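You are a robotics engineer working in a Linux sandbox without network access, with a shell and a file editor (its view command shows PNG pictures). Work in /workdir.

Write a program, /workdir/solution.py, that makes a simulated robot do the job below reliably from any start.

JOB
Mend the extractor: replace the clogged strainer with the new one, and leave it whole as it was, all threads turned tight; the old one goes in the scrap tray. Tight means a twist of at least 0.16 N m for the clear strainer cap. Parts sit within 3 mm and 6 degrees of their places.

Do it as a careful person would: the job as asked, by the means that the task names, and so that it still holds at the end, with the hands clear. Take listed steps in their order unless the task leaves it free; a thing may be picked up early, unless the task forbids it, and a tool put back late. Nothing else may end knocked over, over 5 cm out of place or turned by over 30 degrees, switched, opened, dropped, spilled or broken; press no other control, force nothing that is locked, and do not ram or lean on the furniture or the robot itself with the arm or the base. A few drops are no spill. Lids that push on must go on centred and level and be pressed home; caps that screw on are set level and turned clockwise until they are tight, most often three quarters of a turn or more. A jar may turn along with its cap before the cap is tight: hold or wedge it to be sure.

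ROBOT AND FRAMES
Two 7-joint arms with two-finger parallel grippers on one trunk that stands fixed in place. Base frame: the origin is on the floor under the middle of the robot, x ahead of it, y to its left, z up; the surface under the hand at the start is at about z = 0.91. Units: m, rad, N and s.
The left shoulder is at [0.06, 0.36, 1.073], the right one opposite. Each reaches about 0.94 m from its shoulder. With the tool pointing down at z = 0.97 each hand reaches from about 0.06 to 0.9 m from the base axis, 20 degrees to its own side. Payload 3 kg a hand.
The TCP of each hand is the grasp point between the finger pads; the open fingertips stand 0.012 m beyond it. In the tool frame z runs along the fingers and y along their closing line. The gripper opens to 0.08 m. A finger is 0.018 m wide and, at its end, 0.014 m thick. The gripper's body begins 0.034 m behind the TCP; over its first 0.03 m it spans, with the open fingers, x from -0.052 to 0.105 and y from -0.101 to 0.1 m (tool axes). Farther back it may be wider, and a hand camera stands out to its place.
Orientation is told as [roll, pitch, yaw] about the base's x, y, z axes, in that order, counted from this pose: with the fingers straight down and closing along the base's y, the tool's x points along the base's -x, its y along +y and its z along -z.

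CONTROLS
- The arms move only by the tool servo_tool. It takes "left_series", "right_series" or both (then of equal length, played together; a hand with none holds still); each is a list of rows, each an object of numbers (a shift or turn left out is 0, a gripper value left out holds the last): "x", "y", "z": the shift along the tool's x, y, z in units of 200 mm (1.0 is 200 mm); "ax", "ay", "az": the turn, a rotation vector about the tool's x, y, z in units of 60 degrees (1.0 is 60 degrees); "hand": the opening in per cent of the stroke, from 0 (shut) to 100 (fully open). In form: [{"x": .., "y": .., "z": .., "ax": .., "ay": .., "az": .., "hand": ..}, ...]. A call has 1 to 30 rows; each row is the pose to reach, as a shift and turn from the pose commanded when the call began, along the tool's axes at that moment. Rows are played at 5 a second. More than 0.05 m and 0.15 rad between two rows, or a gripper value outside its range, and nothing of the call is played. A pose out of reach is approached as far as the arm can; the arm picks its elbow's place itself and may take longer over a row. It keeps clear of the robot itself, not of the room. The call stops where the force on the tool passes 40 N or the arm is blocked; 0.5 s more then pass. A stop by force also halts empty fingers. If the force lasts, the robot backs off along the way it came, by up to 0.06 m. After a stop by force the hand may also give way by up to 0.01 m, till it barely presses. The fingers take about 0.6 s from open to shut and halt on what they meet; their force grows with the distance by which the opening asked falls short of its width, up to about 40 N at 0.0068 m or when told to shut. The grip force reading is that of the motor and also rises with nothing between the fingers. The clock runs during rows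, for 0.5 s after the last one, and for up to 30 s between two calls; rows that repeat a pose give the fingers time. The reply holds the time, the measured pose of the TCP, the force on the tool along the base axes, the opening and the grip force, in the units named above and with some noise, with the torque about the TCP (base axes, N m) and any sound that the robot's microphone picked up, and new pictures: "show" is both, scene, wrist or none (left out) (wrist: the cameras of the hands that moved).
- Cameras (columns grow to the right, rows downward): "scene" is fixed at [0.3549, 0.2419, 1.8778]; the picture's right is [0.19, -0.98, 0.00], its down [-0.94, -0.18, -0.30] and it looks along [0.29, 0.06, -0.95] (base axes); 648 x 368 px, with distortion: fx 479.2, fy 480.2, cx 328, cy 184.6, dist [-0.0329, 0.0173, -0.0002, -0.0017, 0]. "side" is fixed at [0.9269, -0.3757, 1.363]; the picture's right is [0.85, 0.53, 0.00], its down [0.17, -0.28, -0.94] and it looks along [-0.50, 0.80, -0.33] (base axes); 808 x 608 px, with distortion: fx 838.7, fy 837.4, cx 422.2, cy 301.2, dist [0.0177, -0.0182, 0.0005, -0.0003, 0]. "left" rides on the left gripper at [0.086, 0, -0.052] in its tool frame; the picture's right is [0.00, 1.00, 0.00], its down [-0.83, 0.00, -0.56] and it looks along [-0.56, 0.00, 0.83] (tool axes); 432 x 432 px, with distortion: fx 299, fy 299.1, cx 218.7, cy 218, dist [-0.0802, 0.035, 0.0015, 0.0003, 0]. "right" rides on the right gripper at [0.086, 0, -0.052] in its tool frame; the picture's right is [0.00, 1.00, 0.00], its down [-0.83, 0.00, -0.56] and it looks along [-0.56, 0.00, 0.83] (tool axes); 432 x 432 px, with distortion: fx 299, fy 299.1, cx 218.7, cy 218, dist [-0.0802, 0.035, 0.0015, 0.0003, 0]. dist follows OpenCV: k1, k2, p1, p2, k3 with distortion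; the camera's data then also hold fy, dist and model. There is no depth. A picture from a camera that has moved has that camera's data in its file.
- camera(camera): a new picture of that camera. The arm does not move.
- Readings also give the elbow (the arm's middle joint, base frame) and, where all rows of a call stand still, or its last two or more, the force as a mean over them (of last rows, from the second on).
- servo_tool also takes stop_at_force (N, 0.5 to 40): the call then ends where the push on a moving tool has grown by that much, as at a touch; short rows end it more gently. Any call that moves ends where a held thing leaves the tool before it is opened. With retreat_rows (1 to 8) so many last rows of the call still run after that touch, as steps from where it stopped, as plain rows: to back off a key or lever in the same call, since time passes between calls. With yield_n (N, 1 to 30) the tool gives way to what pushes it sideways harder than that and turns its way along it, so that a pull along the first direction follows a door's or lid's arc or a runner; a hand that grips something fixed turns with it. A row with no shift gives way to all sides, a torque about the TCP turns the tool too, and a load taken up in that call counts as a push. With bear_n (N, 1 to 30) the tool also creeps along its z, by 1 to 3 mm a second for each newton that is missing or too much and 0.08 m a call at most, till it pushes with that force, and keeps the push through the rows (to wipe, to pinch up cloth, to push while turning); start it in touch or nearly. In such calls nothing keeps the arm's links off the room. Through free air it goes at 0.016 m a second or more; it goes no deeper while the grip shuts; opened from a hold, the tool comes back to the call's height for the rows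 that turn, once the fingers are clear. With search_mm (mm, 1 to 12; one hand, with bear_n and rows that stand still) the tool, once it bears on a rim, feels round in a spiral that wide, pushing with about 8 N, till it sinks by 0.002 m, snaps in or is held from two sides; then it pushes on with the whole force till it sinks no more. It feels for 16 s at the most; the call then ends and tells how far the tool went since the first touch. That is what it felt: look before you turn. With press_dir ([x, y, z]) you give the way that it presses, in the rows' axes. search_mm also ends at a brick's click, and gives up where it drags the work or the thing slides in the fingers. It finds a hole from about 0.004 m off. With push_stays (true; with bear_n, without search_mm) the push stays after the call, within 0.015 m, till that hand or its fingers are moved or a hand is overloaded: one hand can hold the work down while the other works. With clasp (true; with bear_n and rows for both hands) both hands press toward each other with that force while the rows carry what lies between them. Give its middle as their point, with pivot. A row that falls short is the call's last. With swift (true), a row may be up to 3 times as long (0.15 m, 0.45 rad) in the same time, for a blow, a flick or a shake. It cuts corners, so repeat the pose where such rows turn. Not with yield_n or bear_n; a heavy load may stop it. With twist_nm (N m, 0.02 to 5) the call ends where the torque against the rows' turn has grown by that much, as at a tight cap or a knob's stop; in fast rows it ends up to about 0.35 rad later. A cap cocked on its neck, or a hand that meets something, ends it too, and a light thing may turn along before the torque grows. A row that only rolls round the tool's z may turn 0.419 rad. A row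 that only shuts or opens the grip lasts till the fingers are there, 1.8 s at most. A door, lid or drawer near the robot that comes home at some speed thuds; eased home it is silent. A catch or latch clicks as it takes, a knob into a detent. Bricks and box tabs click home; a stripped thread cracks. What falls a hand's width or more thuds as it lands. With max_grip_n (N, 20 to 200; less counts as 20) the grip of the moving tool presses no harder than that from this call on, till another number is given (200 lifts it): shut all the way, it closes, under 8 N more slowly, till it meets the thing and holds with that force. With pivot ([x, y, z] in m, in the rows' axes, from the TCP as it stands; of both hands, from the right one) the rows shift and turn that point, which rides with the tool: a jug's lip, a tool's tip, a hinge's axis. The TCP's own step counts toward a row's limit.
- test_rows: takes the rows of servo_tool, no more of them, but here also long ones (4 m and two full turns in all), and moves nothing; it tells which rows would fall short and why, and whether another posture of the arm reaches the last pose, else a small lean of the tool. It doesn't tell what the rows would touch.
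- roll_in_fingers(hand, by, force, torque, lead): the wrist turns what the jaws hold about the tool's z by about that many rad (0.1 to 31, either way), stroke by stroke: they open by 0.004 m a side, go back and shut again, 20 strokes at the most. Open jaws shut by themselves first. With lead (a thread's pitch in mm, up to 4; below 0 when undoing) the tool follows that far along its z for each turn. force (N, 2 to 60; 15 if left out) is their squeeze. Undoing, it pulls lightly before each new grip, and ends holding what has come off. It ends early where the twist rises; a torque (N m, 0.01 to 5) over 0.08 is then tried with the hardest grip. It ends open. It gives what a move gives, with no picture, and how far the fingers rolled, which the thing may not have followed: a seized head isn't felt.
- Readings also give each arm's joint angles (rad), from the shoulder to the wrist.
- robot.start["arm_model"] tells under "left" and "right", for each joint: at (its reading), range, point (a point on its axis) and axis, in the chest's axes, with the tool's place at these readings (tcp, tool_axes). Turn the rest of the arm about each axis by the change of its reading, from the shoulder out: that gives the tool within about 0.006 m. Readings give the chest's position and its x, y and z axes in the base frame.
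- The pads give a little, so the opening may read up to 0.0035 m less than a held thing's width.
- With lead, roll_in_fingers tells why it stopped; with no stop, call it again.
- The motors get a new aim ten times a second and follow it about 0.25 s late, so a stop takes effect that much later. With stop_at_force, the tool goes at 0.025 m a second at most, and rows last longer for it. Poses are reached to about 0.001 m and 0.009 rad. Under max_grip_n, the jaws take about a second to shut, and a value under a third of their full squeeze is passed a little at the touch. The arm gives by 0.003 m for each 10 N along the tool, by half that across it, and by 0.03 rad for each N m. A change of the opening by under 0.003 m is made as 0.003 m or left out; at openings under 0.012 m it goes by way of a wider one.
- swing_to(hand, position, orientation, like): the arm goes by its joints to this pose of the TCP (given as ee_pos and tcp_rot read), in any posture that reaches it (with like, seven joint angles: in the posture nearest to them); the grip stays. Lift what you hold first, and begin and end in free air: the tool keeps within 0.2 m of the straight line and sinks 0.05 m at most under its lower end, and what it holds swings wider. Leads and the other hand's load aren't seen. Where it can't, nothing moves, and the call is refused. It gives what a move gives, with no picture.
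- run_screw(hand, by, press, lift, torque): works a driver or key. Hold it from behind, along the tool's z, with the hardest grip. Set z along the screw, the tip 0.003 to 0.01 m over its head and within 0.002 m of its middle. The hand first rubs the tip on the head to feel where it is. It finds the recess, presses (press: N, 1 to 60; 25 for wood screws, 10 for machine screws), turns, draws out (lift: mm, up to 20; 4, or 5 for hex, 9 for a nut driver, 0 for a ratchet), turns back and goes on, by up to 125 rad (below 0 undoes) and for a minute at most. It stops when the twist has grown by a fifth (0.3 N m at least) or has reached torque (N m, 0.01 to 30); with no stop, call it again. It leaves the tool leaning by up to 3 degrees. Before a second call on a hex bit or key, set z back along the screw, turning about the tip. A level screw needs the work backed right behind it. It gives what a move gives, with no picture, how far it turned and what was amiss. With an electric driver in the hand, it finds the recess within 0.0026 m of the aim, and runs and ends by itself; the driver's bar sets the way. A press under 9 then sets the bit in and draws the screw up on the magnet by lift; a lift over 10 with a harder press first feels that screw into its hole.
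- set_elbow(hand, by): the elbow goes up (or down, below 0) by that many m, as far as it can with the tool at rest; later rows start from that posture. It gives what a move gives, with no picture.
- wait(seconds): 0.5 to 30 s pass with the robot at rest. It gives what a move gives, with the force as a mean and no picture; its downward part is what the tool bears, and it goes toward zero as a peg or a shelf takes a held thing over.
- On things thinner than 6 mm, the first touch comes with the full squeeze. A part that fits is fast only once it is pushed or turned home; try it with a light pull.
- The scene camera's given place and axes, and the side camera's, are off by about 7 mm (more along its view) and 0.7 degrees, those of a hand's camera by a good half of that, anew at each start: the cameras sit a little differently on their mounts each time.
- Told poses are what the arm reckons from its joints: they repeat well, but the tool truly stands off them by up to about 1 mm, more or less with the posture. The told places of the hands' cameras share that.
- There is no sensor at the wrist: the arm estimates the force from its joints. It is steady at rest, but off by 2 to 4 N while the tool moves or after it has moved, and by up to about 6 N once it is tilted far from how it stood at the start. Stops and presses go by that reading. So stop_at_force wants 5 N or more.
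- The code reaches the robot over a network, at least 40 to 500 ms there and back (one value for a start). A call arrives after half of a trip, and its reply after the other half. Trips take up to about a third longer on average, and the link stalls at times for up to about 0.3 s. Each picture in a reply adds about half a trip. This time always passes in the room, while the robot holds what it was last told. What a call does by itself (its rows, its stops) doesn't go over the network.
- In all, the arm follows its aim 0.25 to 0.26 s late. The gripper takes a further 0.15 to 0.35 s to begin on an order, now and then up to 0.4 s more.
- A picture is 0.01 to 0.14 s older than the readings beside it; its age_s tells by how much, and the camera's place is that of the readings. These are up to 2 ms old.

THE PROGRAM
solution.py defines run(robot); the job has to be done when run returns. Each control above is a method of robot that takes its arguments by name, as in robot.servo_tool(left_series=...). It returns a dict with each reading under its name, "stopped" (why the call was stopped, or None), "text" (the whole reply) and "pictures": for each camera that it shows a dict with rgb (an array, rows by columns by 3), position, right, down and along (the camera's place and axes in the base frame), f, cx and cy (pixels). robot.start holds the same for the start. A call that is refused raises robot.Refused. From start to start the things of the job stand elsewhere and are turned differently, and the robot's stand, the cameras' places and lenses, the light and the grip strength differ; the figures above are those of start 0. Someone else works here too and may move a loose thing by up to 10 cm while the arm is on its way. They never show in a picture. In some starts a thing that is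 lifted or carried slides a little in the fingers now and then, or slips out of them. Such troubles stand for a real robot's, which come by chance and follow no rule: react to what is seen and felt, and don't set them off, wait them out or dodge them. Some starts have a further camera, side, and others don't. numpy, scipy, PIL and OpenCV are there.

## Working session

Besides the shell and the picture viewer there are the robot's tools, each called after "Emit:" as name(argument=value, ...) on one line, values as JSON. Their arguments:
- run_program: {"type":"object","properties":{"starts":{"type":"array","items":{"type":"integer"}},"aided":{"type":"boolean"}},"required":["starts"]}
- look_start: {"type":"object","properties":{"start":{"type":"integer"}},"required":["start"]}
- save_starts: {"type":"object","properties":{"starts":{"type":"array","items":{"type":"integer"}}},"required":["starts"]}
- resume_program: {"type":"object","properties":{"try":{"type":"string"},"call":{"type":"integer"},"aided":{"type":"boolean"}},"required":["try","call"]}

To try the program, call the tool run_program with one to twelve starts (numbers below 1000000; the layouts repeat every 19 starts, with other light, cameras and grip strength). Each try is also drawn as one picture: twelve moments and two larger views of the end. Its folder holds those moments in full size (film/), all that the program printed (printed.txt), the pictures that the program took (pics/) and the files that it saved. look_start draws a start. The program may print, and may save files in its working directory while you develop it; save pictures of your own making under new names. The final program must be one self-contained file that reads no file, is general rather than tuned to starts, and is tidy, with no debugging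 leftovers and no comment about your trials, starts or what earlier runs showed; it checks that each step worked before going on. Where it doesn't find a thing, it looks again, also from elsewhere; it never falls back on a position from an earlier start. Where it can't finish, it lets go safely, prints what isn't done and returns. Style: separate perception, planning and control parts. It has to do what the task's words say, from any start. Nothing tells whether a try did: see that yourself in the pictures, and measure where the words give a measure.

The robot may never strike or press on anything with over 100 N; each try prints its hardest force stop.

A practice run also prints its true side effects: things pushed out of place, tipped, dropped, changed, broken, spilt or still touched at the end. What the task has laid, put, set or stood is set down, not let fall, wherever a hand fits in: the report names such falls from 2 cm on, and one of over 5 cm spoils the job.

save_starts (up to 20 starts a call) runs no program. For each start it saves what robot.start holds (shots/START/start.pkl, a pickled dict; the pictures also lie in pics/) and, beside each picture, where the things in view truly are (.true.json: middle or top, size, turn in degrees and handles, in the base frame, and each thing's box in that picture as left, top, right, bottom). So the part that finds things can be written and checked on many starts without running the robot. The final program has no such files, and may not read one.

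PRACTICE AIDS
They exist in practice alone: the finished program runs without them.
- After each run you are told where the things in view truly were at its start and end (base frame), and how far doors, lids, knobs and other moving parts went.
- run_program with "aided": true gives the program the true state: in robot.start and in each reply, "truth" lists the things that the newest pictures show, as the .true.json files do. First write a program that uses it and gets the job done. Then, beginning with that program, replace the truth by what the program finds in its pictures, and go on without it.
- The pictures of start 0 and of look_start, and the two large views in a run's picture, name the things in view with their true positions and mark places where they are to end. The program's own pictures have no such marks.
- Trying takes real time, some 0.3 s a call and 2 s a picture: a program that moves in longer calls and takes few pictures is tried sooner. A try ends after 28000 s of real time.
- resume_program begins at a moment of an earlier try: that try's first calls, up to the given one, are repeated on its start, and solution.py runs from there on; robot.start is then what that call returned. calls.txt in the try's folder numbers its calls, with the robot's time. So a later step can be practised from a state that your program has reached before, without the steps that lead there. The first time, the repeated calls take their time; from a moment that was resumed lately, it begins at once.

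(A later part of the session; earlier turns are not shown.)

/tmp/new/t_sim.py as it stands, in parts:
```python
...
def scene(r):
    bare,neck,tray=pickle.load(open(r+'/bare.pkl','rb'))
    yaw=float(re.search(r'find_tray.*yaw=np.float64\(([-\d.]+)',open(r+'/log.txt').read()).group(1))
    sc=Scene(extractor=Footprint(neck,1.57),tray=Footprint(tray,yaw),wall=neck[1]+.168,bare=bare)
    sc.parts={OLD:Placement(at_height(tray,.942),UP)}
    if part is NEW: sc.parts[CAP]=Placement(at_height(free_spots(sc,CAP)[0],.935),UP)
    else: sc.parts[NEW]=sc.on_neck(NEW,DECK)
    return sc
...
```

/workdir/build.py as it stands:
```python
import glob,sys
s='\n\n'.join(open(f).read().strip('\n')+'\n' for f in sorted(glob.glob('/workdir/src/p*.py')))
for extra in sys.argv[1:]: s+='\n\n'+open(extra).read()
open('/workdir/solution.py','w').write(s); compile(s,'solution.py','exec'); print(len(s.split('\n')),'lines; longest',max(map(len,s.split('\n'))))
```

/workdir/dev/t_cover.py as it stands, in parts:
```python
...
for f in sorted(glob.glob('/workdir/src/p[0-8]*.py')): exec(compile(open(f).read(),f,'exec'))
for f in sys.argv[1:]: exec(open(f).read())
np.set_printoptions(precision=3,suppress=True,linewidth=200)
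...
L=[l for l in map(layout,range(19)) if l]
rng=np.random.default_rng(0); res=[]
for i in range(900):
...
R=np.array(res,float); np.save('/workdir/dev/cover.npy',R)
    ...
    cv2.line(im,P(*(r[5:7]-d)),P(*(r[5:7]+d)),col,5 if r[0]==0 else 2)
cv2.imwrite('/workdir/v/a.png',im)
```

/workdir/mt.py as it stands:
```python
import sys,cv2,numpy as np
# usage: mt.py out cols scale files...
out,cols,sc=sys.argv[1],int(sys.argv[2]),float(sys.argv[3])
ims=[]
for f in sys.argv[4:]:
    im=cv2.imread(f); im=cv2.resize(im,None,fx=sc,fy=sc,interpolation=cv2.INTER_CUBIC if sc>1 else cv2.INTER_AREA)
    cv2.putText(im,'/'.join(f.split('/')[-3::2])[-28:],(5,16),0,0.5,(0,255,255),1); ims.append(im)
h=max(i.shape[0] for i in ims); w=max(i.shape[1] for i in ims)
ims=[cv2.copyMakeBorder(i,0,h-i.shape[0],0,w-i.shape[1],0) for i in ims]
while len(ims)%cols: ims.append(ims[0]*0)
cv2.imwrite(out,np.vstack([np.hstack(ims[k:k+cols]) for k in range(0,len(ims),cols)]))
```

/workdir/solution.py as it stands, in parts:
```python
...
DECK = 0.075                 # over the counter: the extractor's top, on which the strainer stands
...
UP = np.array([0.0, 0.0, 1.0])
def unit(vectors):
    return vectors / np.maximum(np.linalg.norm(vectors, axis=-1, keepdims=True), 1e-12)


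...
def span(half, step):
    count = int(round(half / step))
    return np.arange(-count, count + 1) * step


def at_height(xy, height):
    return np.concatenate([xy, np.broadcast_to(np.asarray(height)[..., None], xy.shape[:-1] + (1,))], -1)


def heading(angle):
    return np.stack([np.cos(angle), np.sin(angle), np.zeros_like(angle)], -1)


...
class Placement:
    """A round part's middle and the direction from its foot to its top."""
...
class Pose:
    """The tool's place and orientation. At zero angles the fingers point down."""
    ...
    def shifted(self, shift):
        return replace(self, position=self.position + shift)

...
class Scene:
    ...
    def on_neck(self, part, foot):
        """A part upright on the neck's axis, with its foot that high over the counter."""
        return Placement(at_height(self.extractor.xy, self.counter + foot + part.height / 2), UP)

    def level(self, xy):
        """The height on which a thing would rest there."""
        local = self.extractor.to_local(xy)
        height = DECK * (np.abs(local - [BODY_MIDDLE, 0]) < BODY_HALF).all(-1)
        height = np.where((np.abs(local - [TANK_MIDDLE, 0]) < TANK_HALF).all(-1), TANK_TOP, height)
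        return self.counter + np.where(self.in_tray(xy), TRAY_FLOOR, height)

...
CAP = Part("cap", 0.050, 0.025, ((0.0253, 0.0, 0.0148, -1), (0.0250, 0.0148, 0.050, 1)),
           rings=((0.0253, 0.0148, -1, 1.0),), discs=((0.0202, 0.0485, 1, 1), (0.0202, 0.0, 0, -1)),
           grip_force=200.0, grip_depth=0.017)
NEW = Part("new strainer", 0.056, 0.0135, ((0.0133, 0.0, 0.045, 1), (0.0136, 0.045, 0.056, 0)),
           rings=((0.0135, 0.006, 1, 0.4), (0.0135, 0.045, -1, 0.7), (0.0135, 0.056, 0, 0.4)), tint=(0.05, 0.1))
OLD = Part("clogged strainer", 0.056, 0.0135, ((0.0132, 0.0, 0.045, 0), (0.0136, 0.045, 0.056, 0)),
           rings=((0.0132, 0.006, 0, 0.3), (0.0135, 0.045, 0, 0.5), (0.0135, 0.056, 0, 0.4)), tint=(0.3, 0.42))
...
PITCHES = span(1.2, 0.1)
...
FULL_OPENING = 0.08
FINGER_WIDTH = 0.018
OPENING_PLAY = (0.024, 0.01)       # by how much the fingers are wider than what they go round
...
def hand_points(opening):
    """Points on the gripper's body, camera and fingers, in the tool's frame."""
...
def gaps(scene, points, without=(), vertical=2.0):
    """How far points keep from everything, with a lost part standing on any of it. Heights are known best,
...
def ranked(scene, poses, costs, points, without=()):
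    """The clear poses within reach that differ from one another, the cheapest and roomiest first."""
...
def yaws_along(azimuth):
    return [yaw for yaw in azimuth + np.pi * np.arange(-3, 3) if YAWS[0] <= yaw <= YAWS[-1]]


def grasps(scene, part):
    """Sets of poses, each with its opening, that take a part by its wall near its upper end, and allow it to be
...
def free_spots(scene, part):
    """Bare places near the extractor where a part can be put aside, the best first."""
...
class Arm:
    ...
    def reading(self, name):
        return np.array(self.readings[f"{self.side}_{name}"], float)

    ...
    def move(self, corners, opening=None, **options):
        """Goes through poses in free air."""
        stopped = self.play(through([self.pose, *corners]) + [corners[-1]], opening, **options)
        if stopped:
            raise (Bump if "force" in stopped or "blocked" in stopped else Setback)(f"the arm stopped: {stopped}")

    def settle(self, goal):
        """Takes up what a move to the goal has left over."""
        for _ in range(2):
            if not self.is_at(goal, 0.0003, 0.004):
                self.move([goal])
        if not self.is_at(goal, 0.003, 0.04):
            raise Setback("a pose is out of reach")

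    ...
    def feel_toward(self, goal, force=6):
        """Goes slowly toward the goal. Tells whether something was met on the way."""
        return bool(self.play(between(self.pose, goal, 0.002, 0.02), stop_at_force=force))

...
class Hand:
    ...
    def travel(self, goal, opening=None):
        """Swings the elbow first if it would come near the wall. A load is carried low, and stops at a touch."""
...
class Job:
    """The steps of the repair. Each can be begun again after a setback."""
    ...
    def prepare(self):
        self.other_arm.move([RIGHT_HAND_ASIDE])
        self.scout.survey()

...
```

View /workdir/runs/080_start576/film.png

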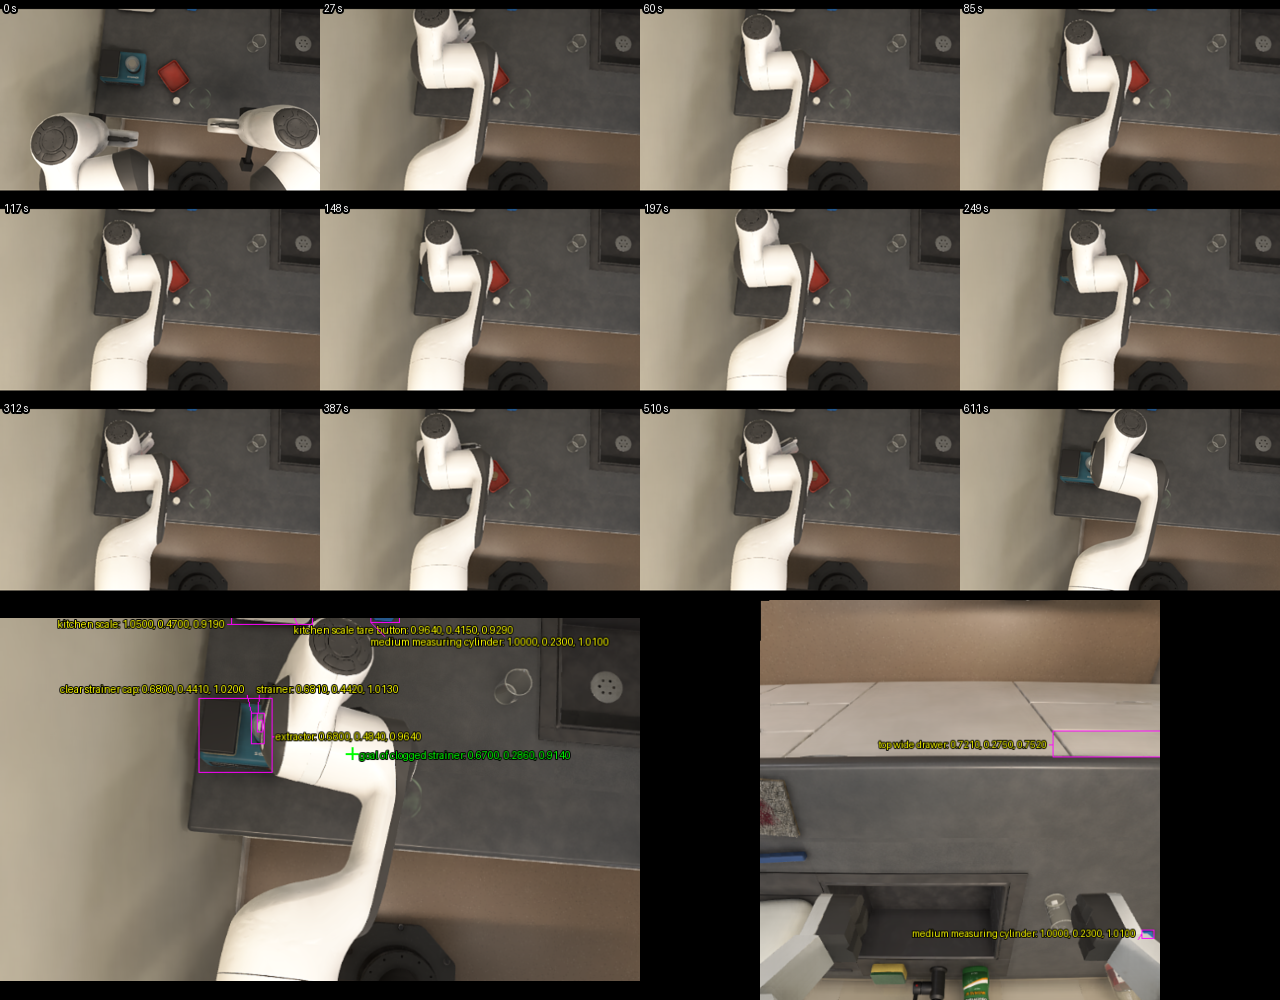

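Emit:
run_program(starts=[580,581,772,583,584,585,586,587,630,588])

```text
start 580: the program ran to its end; ended at 485 s after 248 calls; force stops 0; side effects: none; picture: runs/081_start580/film.png
truly, at the start (base frame, m): strainer middle [0.515, 0.299, 0.938], turned -125.0 degrees; clear strainer cap middle [0.63, 0.442, 1.02], turned -90.0 degrees; clogged strainer middle [0.63, 0.442, 1.013], turned -90.0 degrees; scrap top [0.645, 0.305, 0.914], turned -90.0 degrees; extractor middle [0.63, 0.485, 0.964], turned -90.0 degrees; dirty beaker middle [0.78, -0.04, 0.946], turned -30.0 degrees
truly, at the end (base frame, m): strainer middle [0.628, 0.442, 1.013], turned -126.0 degrees; clear strainer cap middle [0.628, 0.441, 1.02], turned -39.0 degrees; clogged strainer middle [0.642, 0.303, 0.942], turned -85.0 degrees; scrap top [0.645, 0.305, 0.914], turned -90.0 degrees; extractor middle [0.629, 0.484, 0.964], turned -91.0 degrees; scrap tray middle [0.645, 0.305, 0.922], turned -90.0 degrees; kitchen scale tare button middle [0.914, 0.415, 0.929], slid to -0.0 (shut 0.0, open 0.002); medium measuring cylinder middle [0.95, 0.23, 1.01], turned -90.0 degrees; top wide drawer middle [0.672, 0.275, 0.752], slid to 0.0 (shut 0.0, open 0.42); kitchen scale middle [1.0, 0.47, 0.919], turned -90.0 degrees
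truly, parts that move: kitchen scale tare button slides from 0 (shut) to 2 (open) mm: -0 at the start, -0 to -0 on the way, -0 at the end; top wide drawer slides from 0 (shut) to 420 (open) mm: 0 at the start, 0 to 0 on the way, 0 at the end; middle wide drawer slides from 0 (shut) to 420 (open) mm: 0 at the start, 0 to 0 on the way, 0 at the end
The extractor is mended.

start 581: the program ran to its end; ended at 534 s after 256 calls; force stops 0; side effects: none; picture: runs/081_start581/film.png
truly, at the start (base frame, m): strainer middle [0.622, 0.25, 0.938], turned -68.0 degrees; clear strainer cap middle [0.73, 0.392, 1.02], turned -90.0 degrees; clogged strainer middle [0.73, 0.392, 1.013], turned -90.0 degrees; scrap top [0.73, 0.256, 0.914], turned 46.0 degrees; extractor middle [0.73, 0.435, 0.964], turned -90.0 degrees
truly, at the end (base frame, m): strainer middle [0.73, 0.391, 1.013], turned -67.0 degrees; clear strainer cap middle [0.73, 0.392, 1.02], turned -94.0 degrees; clogged strainer middle [0.728, 0.251, 0.942], turned -85.0 degrees; scrap top [0.73, 0.256, 0.914], turned 46.0 degrees; extractor middle [0.73, 0.435, 0.964], turned -90.0 degrees; scrap tray middle [0.73, 0.256, 0.922], turned 46.0 degrees; medium measuring cylinder middle [1.05, 0.18, 1.01], turned -90.0 degrees; top wide drawer middle [0.771, 0.225, 0.752], slid to 0.0 (shut 0.0, open 0.42); kitchen scale middle [1.1, 0.42, 0.919], turned -90.0 degrees
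truly, parts that move: kitchen scale tare button slides from 0 (shut) to 2 (open) mm: -0 at the start, -0 to -0 on the way, -0 at the end; top wide drawer slides from 0 (shut) to 420 (open) mm: 0 at the start, 0 to 0 on the way, 0 at the end; middle wide drawer slides from 0 (shut) to 420 (open) mm: 0 at the start, 0 to 0 on the way, 0 at the end
The extractor is mended.

start 772: the program ran to its end; ended at 611 s after 268 calls; force stops 0; side effects: none; picture: runs/081_start772/film.png
truly, at the start (base frame, m): strainer middle [0.309, 0.481, 0.938], turned 180.0 degrees; clear strainer cap middle [0.43, 0.492, 1.02], turned -90.0 degrees; clogged strainer middle [0.43, 0.492, 1.013], turned -90.0 degrees; scrap top [0.311, 0.337, 0.914], turned -158.0 degrees; dirty beaker middle [0.58, 0.01, 0.946], turned -30.0 degrees; extractor middle [0.43, 0.535, 0.964], turned -90.0 degrees; scrap tray middle [0.311, 0.337, 0.922], turned -158.0 degrees; medium measuring cylinder middle [0.75, 0.28, 1.01], turned -90.0 degrees
truly, at the end (base frame, m): strainer middle [0.43, 0.492, 1.013], turned 180.0 degrees; clear strainer cap middle [0.43, 0.492, 1.02], turned -40.0 degrees; clogged strainer middle [0.309, 0.336, 0.942], turned -131.0 degrees; scrap top [0.311, 0.337, 0.914], turned -158.0 degrees; extractor middle [0.43, 0.535, 0.964], turned -90.0 degrees; scrap tray middle [0.311, 0.337, 0.922], turned -158.0 degrees; kitchen scale tare button middle [0.714, 0.465, 0.929], slid to -0.0 (shut 0.0, open 0.002); kitchen scale middle [0.8, 0.52, 0.919], turned -90.0 degrees
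truly, parts that move: kitchen scale tare button slides from 0 (shut) to 2 (open) mm: -0 at the start, -0 to -0 on the way, -0 at the end; top wide drawer slides from 0 (shut) to 420 (open) mm: 0 at the start, 0 to 0 on the way, 0 at the end
The extractor is mended.

start 583: the program ran to its end; ended at 550 s after 275 calls; force stops 0; side effects: none; picture: runs/081_start583/film.png
truly, at the start (base frame, m): strainer middle [0.606, 0.339, 0.938], turned 9.0 degrees; clear strainer cap middle [0.73, 0.392, 1.02], turned -90.0 degrees; clogged strainer middle [0.73, 0.392, 1.013], turned -90.0 degrees; scrap top [0.745, 0.255, 0.914], turned -90.0 degrees; extractor middle [0.73, 0.435, 0.964], turned -90.0 degrees; scrap tray middle [0.745, 0.255, 0.922], turned -90.0 degrees
truly, at the end (base frame, m): strainer middle [0.73, 0.392, 1.013], turned -2.0 degrees; clear strainer cap middle [0.729, 0.392, 1.02], turned 8.0 degrees; clogged strainer middle [0.744, 0.254, 0.942], turned -94.0 degrees; scrap top [0.745, 0.255, 0.914], turned -90.0 degrees; extractor middle [0.73, 0.435, 0.964], turned -90.0 degrees; scrap tray middle [0.745, 0.255, 0.922], turned -90.0 degrees; kitchen scale tare button middle [1.014, 0.365, 0.929], slid to -0.0 (shut 0.0, open 0.002); medium measuring cylinder middle [1.05, 0.18, 1.01], turned -90.0 degrees; top wide drawer middle [0.771, 0.225, 0.752], slid to 0.0 (shut 0.0, open 0.42); kitchen scale middle [1.1, 0.42, 0.919], turned -90.0 degrees
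truly, parts that move: kitchen scale tare button slides from 0 (shut) to 2 (open) mm: -0 at the start, -0 to -0 on the way, -0 at the end; top wide drawer slides from 0 (shut) to 420 (open) mm: 0 at the start, 0 to 0 on the way, 0 at the end; middle wide drawer slides from 0 (shut) to 420 (open) mm: 0 at the start, 0 to 0 on the way, 0 at the end
Setback: the cap is not where it was.
The extractor is mended.

start 584: the program ran to its end; ended at 405 s after 209 calls; force stops 0; side effects: none; picture: runs/081_start584/film.png
truly, at the start (base frame, m): strainer middle [0.599, 0.389, 0.938], turned 163.0 degrees; clear strainer cap middle [0.73, 0.392, 1.02], turned -90.0 degrees; clogged strainer middle [0.73, 0.392, 1.013], turned -90.0 degrees; scrap top [0.676, 0.235, 0.914], turned 107.0 degrees; scrap tray middle [0.676, 0.235, 0.922], turned 107.0 degrees
truly, at the end (base frame, m): strainer middle [0.628, 0.466, 0.924], turned 174.0 degrees; clear strainer cap middle [0.618, 0.013, 0.935], turned -112.0 degrees; clogged strainer middle [0.674, 0.235, 0.942], turned -143.0 degrees; scrap top [0.676, 0.235, 0.914], turned 107.0 degrees; extractor middle [0.73, 0.435, 0.964], turned -90.0 degrees; scrap tray middle [0.676, 0.235, 0.922], turned 107.0 degrees; kitchen scale tare button middle [1.014, 0.365, 0.929], slid to -0.0 (shut 0.0, open 0.002); top wide drawer middle [0.772, 0.225, 0.752], slid to 0.0 (shut 0.0, open 0.42)
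truly, parts that move: kitchen scale tare button slides from 0 (shut) to 2 (open) mm: -0 at the start, -0 to -0 on the way, -0 at the end; top wide drawer slides from 0 (shut) to 420 (open) mm: 0 at the start, 0 to 0 on the way, 0 at the end; middle wide drawer slides from 0 (shut) to 420 (open) mm: 0 at the start, 0 to 0 on the way, 0 at the end
Setback: the arm stopped: stopped in row 4 (left hand): the held thing left the tool; the commanded pose is now the measured one.
Setback: the fingers can't get round the new strainer.
Setback: the fingers can't get round the new strainer.
Setback: the fingers can't get round the new strainer.
Setback: the fingers can't get round the new strainer.
Not done: putting the new strainer in; screwing the cap on.

start 585: the program ran to its end; ended at 525 s after 248 calls; force stops 0; side effects: none; picture: runs/081_start585/film.png
truly, at the start (base frame, m): strainer middle [0.615, 0.213, 0.938], turned 26.0 degrees; clear strainer cap middle [0.63, 0.392, 1.02], turned -90.0 degrees; clogged strainer middle [0.63, 0.392, 1.013], turned -90.0 degrees; scrap top [0.506, 0.198, 0.914], turned 84.0 degrees; scrap tray middle [0.506, 0.198, 0.922], turned 84.0 degrees; extractor middle [0.63, 0.435, 0.964], turned -90.0 degrees
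truly, at the end (base frame, m): strainer middle [0.629, 0.391, 1.013], turned 24.0 degrees; clear strainer cap middle [0.629, 0.391, 1.02], turned -40.0 degrees; clogged strainer middle [0.504, 0.197, 0.942], turned -131.0 degrees; scrap top [0.506, 0.198, 0.914], turned 84.0 degrees; extractor middle [0.629, 0.434, 0.964], turned -91.0 degrees; scrap tray middle [0.506, 0.198, 0.922], turned 84.0 degrees; medium measuring cylinder middle [0.95, 0.18, 1.01], turned -90.0 degrees; top wide drawer middle [0.672, 0.225, 0.752], slid to 0.0 (shut 0.0, open 0.42); kitchen scale middle [1.0, 0.42, 0.919], turned -90.0 degrees
truly, parts that move: kitchen scale tare button slides from 0 (shut) to 2 (open) mm: -0 at the start, -0 to -0 on the way, -0 at the end; top wide drawer slides from 0 (shut) to 420 (open) mm: 0 at the start, 0 to 0 on the way, 0 at the end; middle wide drawer slides from 0 (shut) to 420 (open) mm: 0 at the start, 0 to 0 on the way, 0 at the end
The extractor is mended.

start 586: the program ran to its end; ended at 526 s after 262 calls; force stops 0; side effects: none; picture: runs/081_start586/film.png
truly, at the start (base frame, m): strainer middle [0.611, 0.323, 0.938], turned 108.0 degrees; clear strainer cap middle [0.73, 0.392, 1.02], turned -90.0 degrees; clogged strainer middle [0.73, 0.392, 1.013], turned -90.0 degrees; scrap top [0.716, 0.255, 0.914], turned 116.0 degrees
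truly, at the end (base frame, m): strainer middle [0.73, 0.393, 1.013], turned 102.0 degrees; clear strainer cap middle [0.729, 0.392, 1.02], turned -18.0 degrees; clogged strainer middle [0.716, 0.253, 0.942], turned -91.0 degrees; scrap top [0.716, 0.255, 0.914], turned 116.0 degrees; extractor middle [0.73, 0.435, 0.964], turned -91.0 degrees; scrap tray middle [0.716, 0.255, 0.922], turned 116.0 degrees; kitchen scale tare button middle [1.014, 0.365, 0.929], slid to -0.0 (shut 0.0, open 0.002); medium measuring cylinder middle [1.05, 0.18, 1.01], turned -90.0 degrees; top wide drawer middle [0.771, 0.225, 0.752], slid to 0.0 (shut 0.0, open 0.42); kitchen scale middle [1.1, 0.42, 0.919], turned -90.0 degrees
truly, parts that move: kitchen scale tare button slides from 0 (shut) to 2 (open) mm: -0 at the start, -0 to -0 on the way, -0 at the end; top wide drawer slides from 0 (shut) to 420 (open) mm: 0 at the start, 0 to 0 on the way, 0 at the end; middle wide drawer slides from 0 (shut) to 420 (open) mm: 0 at the start, 0 to 0 on the way, 0 at the end
Setback: the arm stopped: stopped in row 2 (left hand): the held thing left the tool; the commanded pose is now the measured one.
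The extractor is mended.

start 587: the program ran to its end; ended at 633 s after 255 calls; force stops 0; side effects: none; picture: runs/081_start587/film.png
truly, at the start (base frame, m): strainer middle [0.612, 0.44, 0.938], turned -13.0 degrees; clear strainer cap middle [0.73, 0.392, 1.02], turned -90.0 degrees; clogged strainer middle [0.73, 0.392, 1.013], turned -90.0 degrees; scrap top [0.601, 0.272, 0.914], turned -174.0 degrees; scrap tray middle [0.601, 0.272, 0.922], turned -174.0 degrees
truly, at the end (base frame, m): strainer middle [0.729, 0.393, 1.013], turned -1.0 degrees; clear strainer cap middle [0.729, 0.392, 1.02], turned 59.0 degrees; clogged strainer middle [0.599, 0.271, 0.942], turned -131.0 degrees; scrap top [0.601, 0.272, 0.914], turned -174.0 degrees; extractor middle [0.729, 0.435, 0.964], turned -91.0 degrees; scrap tray middle [0.601, 0.272, 0.922], turned -174.0 degrees; kitchen scale tare button middle [1.014, 0.365, 0.929], slid to -0.0 (shut 0.0, open 0.002); medium measuring cylinder middle [1.05, 0.18, 1.01], turned -90.0 degrees; top wide drawer middle [0.772, 0.225, 0.752], slid to 0.0 (shut 0.0, open 0.42); kitchen scale middle [1.1, 0.42, 0.919], turned -90.0 degrees
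truly, parts that move: kitchen scale tare button slides from 0 (shut) to 2 (open) mm: -0 at the start, -0 to -0 on the way, -0 at the end; top wide drawer slides from 0 (shut) to 420 (open) mm: 0 at the start, 0 to 0 on the way, 0 at the end; middle wide drawer slides from 0 (shut) to 420 (open) mm: 0 at the start, 0 to 0 on the way, 0 at the end
Setback: the cap is not where it was.
The extractor is mended.

start 630: the program ran to its end; ended at 602 s after 296 calls; force stops 0; side effects: none; picture: runs/081_start630/film.png
truly, at the start (base frame, m): strainer middle [0.701, 0.129, 0.938], turned -168.0 degrees; clear strainer cap middle [0.78, 0.392, 1.02], turned -90.0 degrees; clogged strainer middle [0.78, 0.392, 1.013], turned -90.0 degrees; scrap top [0.772, 0.262, 0.914], turned 141.0 degrees
truly, at the end (base frame, m): strainer middle [0.78, 0.391, 1.013], turned -169.0 degrees; clear strainer cap middle [0.78, 0.392, 1.02], turned -40.0 degrees; clogged strainer middle [0.772, 0.259, 0.942], turned -85.0 degrees; scrap top [0.772, 0.262, 0.914], turned 141.0 degrees; extractor middle [0.78, 0.435, 0.964], turned -90.0 degrees; scrap tray middle [0.772, 0.262, 0.922], turned 141.0 degrees; kitchen scale tare button middle [1.064, 0.365, 0.929], slid to -0.0 (shut 0.0, open 0.002); medium measuring cylinder middle [1.1, 0.18, 1.01], turned -90.0 degrees; top wide drawer middle [0.821, 0.225, 0.752], slid to 0.0 (shut 0.0, open 0.42); kitchen scale middle [1.15, 0.42, 0.919], turned -90.0 degrees
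truly, parts that move: kitchen scale tare button slides from 0 (shut) to 2 (open) mm: -0 at the start, -0 to -0 on the way, -0 at the end; top wide drawer slides from 0 (shut) to 420 (open) mm: 0 at the start, 0 to 0 on the way, 0 at the end; middle wide drawer slides from 0 (shut) to 420 (open) mm: 0 at the start, 0 to 0 on the way, 0 at the end
Setback: the cap is not where it was.
Setback: the cap has to be taken anew.
The extractor is mended.

start 588: the program ran to its end; ended at 581 s after 272 calls; force stops 0; side effects: none; picture: runs/081_start588/film.png
truly, at the start (base frame, m): strainer middle [0.693, 0.141, 0.938], turned 97.0 degrees; clear strainer cap middle [0.73, 0.392, 1.02], turned -90.0 degrees; clogged strainer middle [0.73, 0.392, 1.013], turned -90.0 degrees; scrap top [0.699, 0.247, 0.914], turned -155.0 degrees; extractor middle [0.73, 0.435, 0.964], turned -90.0 degrees; scrap tray middle [0.699, 0.247, 0.922], turned -155.0 degrees
truly, at the end (base frame, m): strainer middle [0.729, 0.391, 1.013], turned 135.0 degrees; clear strainer cap middle [0.73, 0.392, 1.02], turned -39.0 degrees; clogged strainer middle [0.696, 0.245, 0.942], turned -102.0 degrees; scrap top [0.699, 0.247, 0.914], turned -155.0 degrees; extractor middle [0.73, 0.435, 0.964], turned -90.0 degrees; scrap tray middle [0.699, 0.247, 0.922], turned -155.0 degrees; kitchen scale tare button middle [1.014, 0.365, 0.929], slid to -0.0 (shut 0.0, open 0.002); medium measuring cylinder middle [1.05, 0.18, 1.01], turned -90.0 degrees; top wide drawer middle [0.772, 0.225, 0.752], slid to 0.0 (shut 0.0, open 0.42); kitchen scale middle [1.1, 0.42, 0.919], turned -90.0 degrees
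truly, parts that move: kitchen scale tare button slides from 0 (shut) to 2 (open) mm: -0 at the start, -0 to -0 on the way, -0 at the end; top wide drawer slides from 0 (shut) to 420 (open) mm: 0 at the start, 0 to 0 on the way, 0 at the end; middle wide drawer slides from 0 (shut) to 420 (open) mm: 0 at the start, 0 to 0 on the way, 0 at the end
The extractor is mended.
```

```bash
cd /workdir; ls runs/081_start584/pics | grep png | tr '\n' ' '; grep -n "camera" runs/081_start584/calls.txt | wc -l; python3 mt.py v/m.png 4 0.75 $(ls runs/081_start584/pics/*left.png | sed -n '9p;10p;14p;15p;22p;23p;24p;25p;26p;27p;28p;29p')
```

```text
000_left.png 000_right.png 000_scene.png 000_side.png 002_scene.png 004_left.png 007_left.png 009_left.png 012_left.png 014_left.png 017_left.png 019_left.png 022_left.png 026_left.png 029_left.png 033_left.png 035_left.png 042_left.png 118_left.png 123_left.png 126_left.png 129_left.png 131_left.png 138_left.png 146_left.png 149_left.png 154_left.png 157_left.png 160_left.png 162_left.png 169_left.png 180_left.png 183_left.png 186_left.png 189_left.png 193_left.png 196_left.png 200_left.png 204_left.png 208_left.png 211_left.png 214_left.png 219_left.png 222_left.png 225_left.png 228_left.png 233_left.png 236_left.png 239_left.png 242_left.png 46
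```

View /workdir/v/m.png

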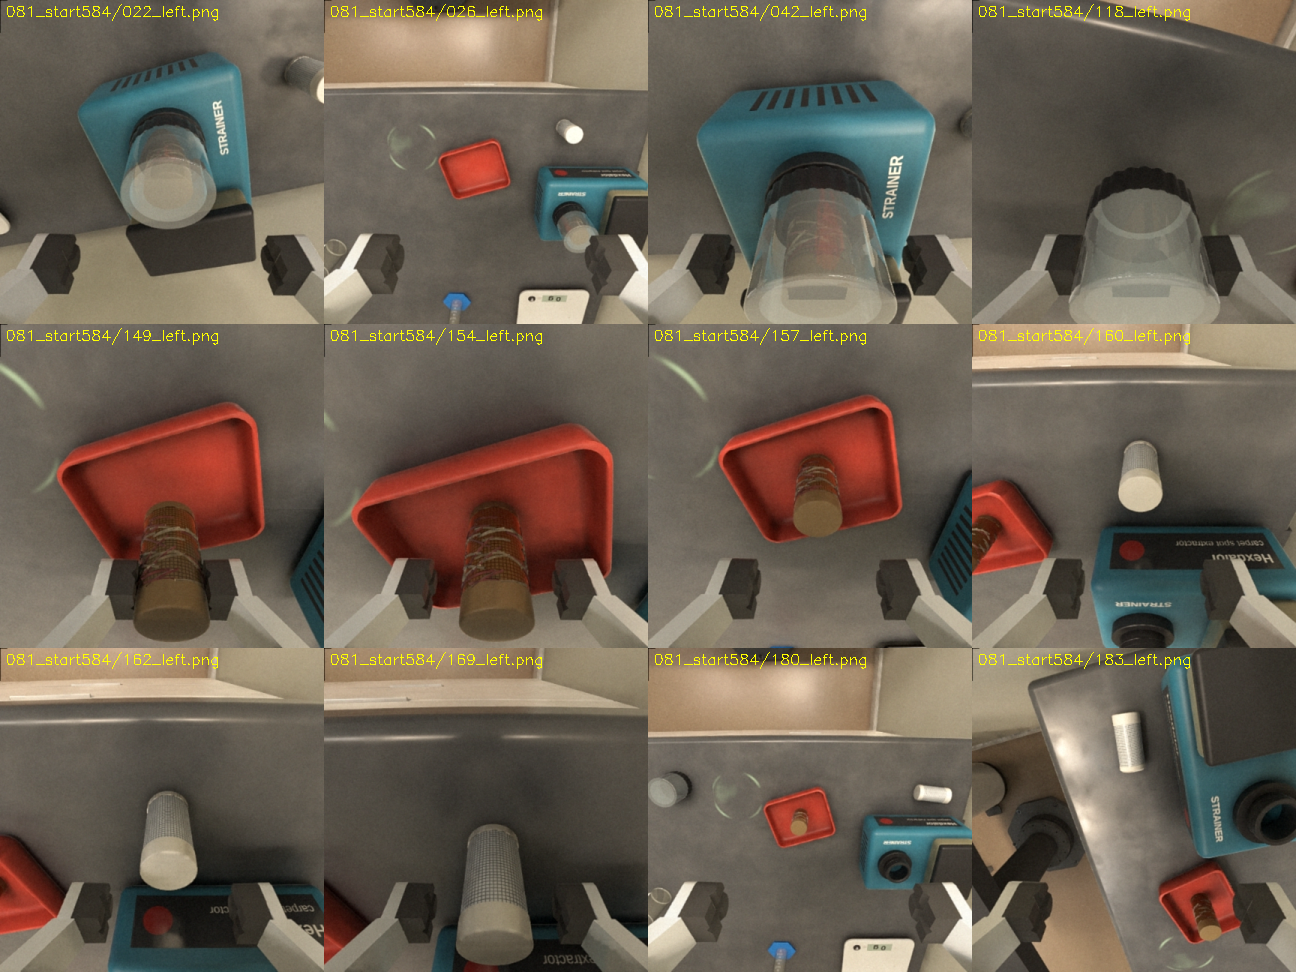

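```bash
cd /workdir && cat > dev/x_wall.py <<'E'
def run(robot):
    job = Job(robot); job.prepare(); sc = job.scene; arm = job.arm; n = sc.extractor.xy
    print('neck', n.round(4))
    for dx, z, pitch in ((-.12, .13, 0), (0.0, .17, 0), (.13, .13, 0), (-.12, .30, 0)):
        p = Pose(np.array([n[0] + dx, n[1] + .05, sc.counter + z]), 0.0, pitch)
        try:
            job.hand.travel(p, .066); arm.settle(p)
        except Setback as e:
            print('skip', e); continue
        hit = arm.feel_toward(p.shifted([0, .10, 0]), force=6)
        q = arm.pose
        print(dx, z, 'hit', hit, 'tcp y - neck %.4f palm %.4f' % (q.position[1] - n[1], q.position[1] - n[1] + .101), arm.reading('contact_force').round(1), arm.reading('ft_torque').round(2), 'elbow %.3f' % (arm.reading('elbow')[1] - n[1]))
        arm.move([p])
E
python3 build.py dev/x_wall.py
```

```text
1954 lines; longest 240
```

Emit:
run_program(starts=[14,12,0], aided=true)

```text
start 14: the program ran to its end; ended at 80 s after 42 calls; force stops 0; side effects: none; picture: runs/082_start14/film.png
truly, at the start (base frame, m): strainer middle [0.599, 0.389, 0.938], turned 163.0 degrees; clear strainer cap middle [0.73, 0.392, 1.02], turned -90.0 degrees; clogged strainer middle [0.73, 0.392, 1.013], turned -90.0 degrees; scrap top [0.676, 0.235, 0.914], turned 107.0 degrees; scrap tray middle [0.676, 0.235, 0.922], turned 107.0 degrees
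truly, at the end (base frame, m): strainer middle [0.599, 0.389, 0.938], turned 163.0 degrees; clear strainer cap middle [0.73, 0.392, 1.02], turned -90.0 degrees; clogged strainer middle [0.73, 0.392, 1.013], turned -90.0 degrees; scrap top [0.676, 0.235, 0.914], turned 107.0 degrees; extractor middle [0.73, 0.435, 0.964], turned -90.0 degrees; scrap tray middle [0.676, 0.235, 0.922], turned 107.0 degrees
truly, parts that move: kitchen scale tare button slides from 0 (shut) to 2 (open) mm: -0 at the start, -0 to -0 on the way, -0 at the end; top wide drawer slides from 0 (shut) to 420 (open) mm: 0 at the start, 0 to 0 on the way, 0 at the end
neck [0.7317 0.3922]
-0.12 0.13 hit True tcp y - neck 0.0769 palm 0.1779 [ 0.  -1.  -0.9] [-0.01  0.1   0.09] elbow -0.014
0.0 0.17 hit True tcp y - neck 0.0769 palm 0.1779 [ 0.  -1.8  0.2] [-0.02 -0.08  0.06] elbow -0.009
skip a pose is out of reach
-0.12 0.3 hit True tcp y - neck 0.0770 palm 0.1780 [-0.4 -1.9 -0.4] [ 0.19 -0.01  0.03] elbow -0.016

start 12: the program ran to its end; ended at 79 s after 44 calls; force stops 0; side effects: none; picture: runs/082_start12/film.png
truly, at the start (base frame, m): strainer middle [0.309, 0.481, 0.938], turned 180.0 degrees; clear strainer cap middle [0.43, 0.492, 1.02], turned -90.0 degrees; clogged strainer middle [0.43, 0.492, 1.013], turned -90.0 degrees; scrap top [0.311, 0.337, 0.914], turned -158.0 degrees; extractor middle [0.43, 0.535, 0.964], turned -90.0 degrees; dirty beaker middle [0.58, 0.01, 0.946], turned -30.0 degrees; scrap tray middle [0.311, 0.337, 0.922], turned -158.0 degrees
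truly, at the end (base frame, m): strainer middle [0.309, 0.481, 0.938], turned 180.0 degrees; clear strainer cap middle [0.43, 0.492, 1.02], turned -90.0 degrees; clogged strainer middle [0.43, 0.492, 1.013], turned -90.0 degrees; scrap top [0.311, 0.337, 0.914], turned -158.0 degrees; extractor middle [0.43, 0.535, 0.964], turned -90.0 degrees; scrap tray middle [0.311, 0.337, 0.922], turned -158.0 degrees
truly, parts that move: kitchen scale tare button slides from 0 (shut) to 2 (open) mm: -0 at the start, -0 to -0 on the way, -0 at the end
neck [0.4304 0.4916]
-0.12 0.13 hit True tcp y - neck 0.0779 palm 0.1789 [ 0.8 -1.2 -0.3] [ 0.17 -0.16 -0.12] elbow -0.158
0.0 0.17 hit True tcp y - neck 0.0778 palm 0.1788 [ 0.2 -0.7  0.8] [ 0.24  0.03 -0.19] elbow -0.121
0.13 0.13 hit True tcp y - neck 0.0782 palm 0.1792 [ 0.  -0.8 -0.7] [ 0.19 -0.16 -0.07] elbow -0.098
-0.12 0.3 hit True tcp y - neck 0.0782 palm 0.1792 [-0.5 -0.3  0.1] [-0.11 -0.1  -0.02] elbow -0.156

start 0: the program ran to its end; ended at 89 s after 44 calls; force stops 0; side effects: none; picture: runs/082_start0/film.png
truly, at the start (base frame, m): strainer middle [0.685, 0.184, 0.938], turned 168.0 degrees; clear strainer cap middle [0.68, 0.442, 1.02], turned -90.0 degrees; clogged strainer middle [0.68, 0.442, 1.013], turned -90.0 degrees; scrap top [0.607, 0.327, 0.914], turned 162.0 degrees; extractor middle [0.68, 0.485, 0.964], turned -90.0 degrees; scrap tray middle [0.607, 0.327, 0.922], turned 162.0 degrees
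truly, at the end (base frame, m): strainer middle [0.685, 0.184, 0.938], turned 168.0 degrees; clear strainer cap middle [0.68, 0.442, 1.02], turned -90.0 degrees; clogged strainer middle [0.68, 0.442, 1.013], turned -90.0 degrees; scrap top [0.607, 0.327, 0.914], turned 162.0 degrees; extractor middle [0.68, 0.485, 0.964], turned -90.0 degrees; scrap tray middle [0.607, 0.327, 0.922], turned 162.0 degrees
truly, parts that move: kitchen scale tare button slides from 0 (shut) to 2 (open) mm: -0 at the start, -0 to -0 on the way, -0 at the end; top wide drawer slides from 0 (shut) to 420 (open) mm: 0 at the start, 0 to 0 on the way, 0 at the end
neck [0.6806 0.4427]
-0.12 0.13 hit True tcp y - neck 0.0769 palm 0.1779 [-0.6 -0.7  2.6] [ 0.13 -0.05  0.08] elbow -0.059
0.0 0.17 hit True tcp y - neck 0.0766 palm 0.1776 [-0.7 -1.3  1. ] [-0.08  0.01  0.18] elbow -0.051
0.13 0.13 hit True tcp y - neck 0.0767 palm 0.1777 [-1.2 -0.5 -0.1] [-0.1  -0.19  0.06] elbow -0.031
-0.12 0.3 hit True tcp y - neck 0.0769 palm 0.1779 [-1.9 -1.4  2.7] [-0.09 -0.32  0.16] elbow -0.064
```

```bash
cd /workdir && python3 build.py && cat > dev/t_cover2.py <<'E'
import sys
src=open('/workdir/dev/t_cover.py').read().split('rng=np.random')[0].replace("for f in sys.argv[1:]: exec(open(f).read())","")
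exec(src)
from multiprocessing import Pool
def variant(scene, part, off):
    placement = scene.parts[part]
    by_wall = part.width, 0.0, placement.centre + 0.004 * UP + span(0.016, 0.008)[:, None] * placement.axis
    by_ends = part.height, np.pi / 2, [placement.centre + (part.radius - depth) * UP for depth in (0.008, 0.002)]
    for side, skew, (width, turn, points) in product((0,1,-1) if off else (0,),(0.0, 0.3, -0.3, 0.55, -0.55), (by_wall, by_ends)):
        opening = (width + FINGER_WIDTH * np.sin(abs(skew))) / np.cos(skew) + OPENING_PLAY[1]
        aside = side * (FULL_OPENING - opening) / 2
        yaws = yaws_along(placement.azimuth + turn + skew)
        poses = [Pose(point + aside * heading(placement.azimuth + turn + skew + np.pi / 2), yaw, pitch) for point, yaw, pitch in product(points, yaws, PITCHES)]
        if opening < FULL_OPENING:
            yield ranked(scene, poses, [0]*len(poses), hand_points(opening + 2 * abs(aside)), without=[part]), opening
def one(i):
    rng=np.random.default_rng(i)
    sc,new=L[i%len(L)]; sc=replace(sc,parts={}); part=(CAP,NEW)[i%3>0]; n=sc.extractor.xy
    sc.parts={OLD:Placement(at_height(sc.tray.xy,.942),UP)}
    if part is CAP: sc.parts[NEW]=sc.on_neck(NEW,DECK)
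    home=new[:2] if part is NEW else free_spots(replace(sc,parts={NEW:Placement(new,UP)}),CAP)[0]
    while True:
        s=rng.choice([0,rng.random()]); xy=home+s*(n-home)+rng.normal(size=2)*.06; ax=heading(np.array(rng.uniform(0,6.28)))
        p=Placement(at_height(xy,sc.level(xy)+part.radius),ax)
        if xy[0]<n[0]-.195 or xy[1]>n[1]+.145 or sc.level(xy)>.92: continue
        b=unit(np.cross(ax,[.001,0,1])); c=np.cross(ax,b)
        pts=np.array([p.centre+h*part.height*ax+part.radius*(np.cos(a)*b+np.sin(a)*c) for h in (-.5,-.25,0,.25,.5) for a in np.arange(16)*np.pi/8])
        if gaps(sc,pts+[0,0,.0005]).min()>0: break
    sc.parts[part]=p; r=[]
    for wall,off in ((.168,0),(.168,1),(.174,0),(.174,1)):
        s2=replace(sc,wall=n[1]+wall)
        r.append(bool(r and r[0]) or any(q for q,o in grasps(s2,part)) or any(q for q,o in variant(s2,part,off)))
    return (part is NEW,*(xy-n),p.azimuth,*r)
with Pool(4) as P: R=np.array(P.map(one,range(900)),float)
for k in (0,1): print('new' if k else 'cap',(R[:,0]==k).sum(),1-R[R[:,0]==k,4:].mean(0))
im=np.full((700,900,3),255,np.uint8); Q=lambda x,y:(int(450+x*2000),int(330-y*2000))
cv2.rectangle(im,Q(-.06,-.042),Q(.06,.128),(150,120,0),2)
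for r in R:
    col=(200,230,200) if r[4] else (255,0,0) if r[7] else (0,0,255); d=.012*np.array([np.cos(r[3]),np.sin(r[3])])
    cv2.line(im,Q(*(r[1:3]-d)),Q(*(r[1:3]+d)),col,(5 if r[0]==0 else 2) if not r[4] else 1)
cv2.imwrite('/workdir/v/a.png',im)
E
nproc; OMP_NUM_THREADS=1 timeout 560 python3 dev/t_cover2.py
```

```text
1939 lines; longest 119
2
cap 300 [0.037 0.03  0.03  0.023]
new 600 [0.077 0.065 0.072 0.058]
```

View /workdir/v/a.png

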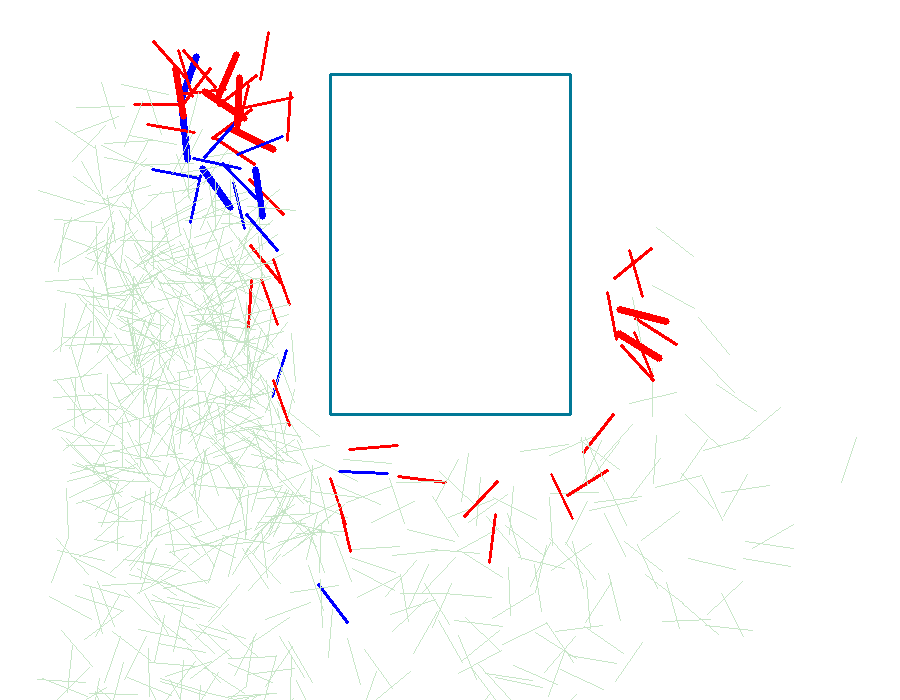

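```bash
cd /workdir && cmp solution.py dev/sol_080.py && echo "clean build in place"
```

```text
clean build in place
```

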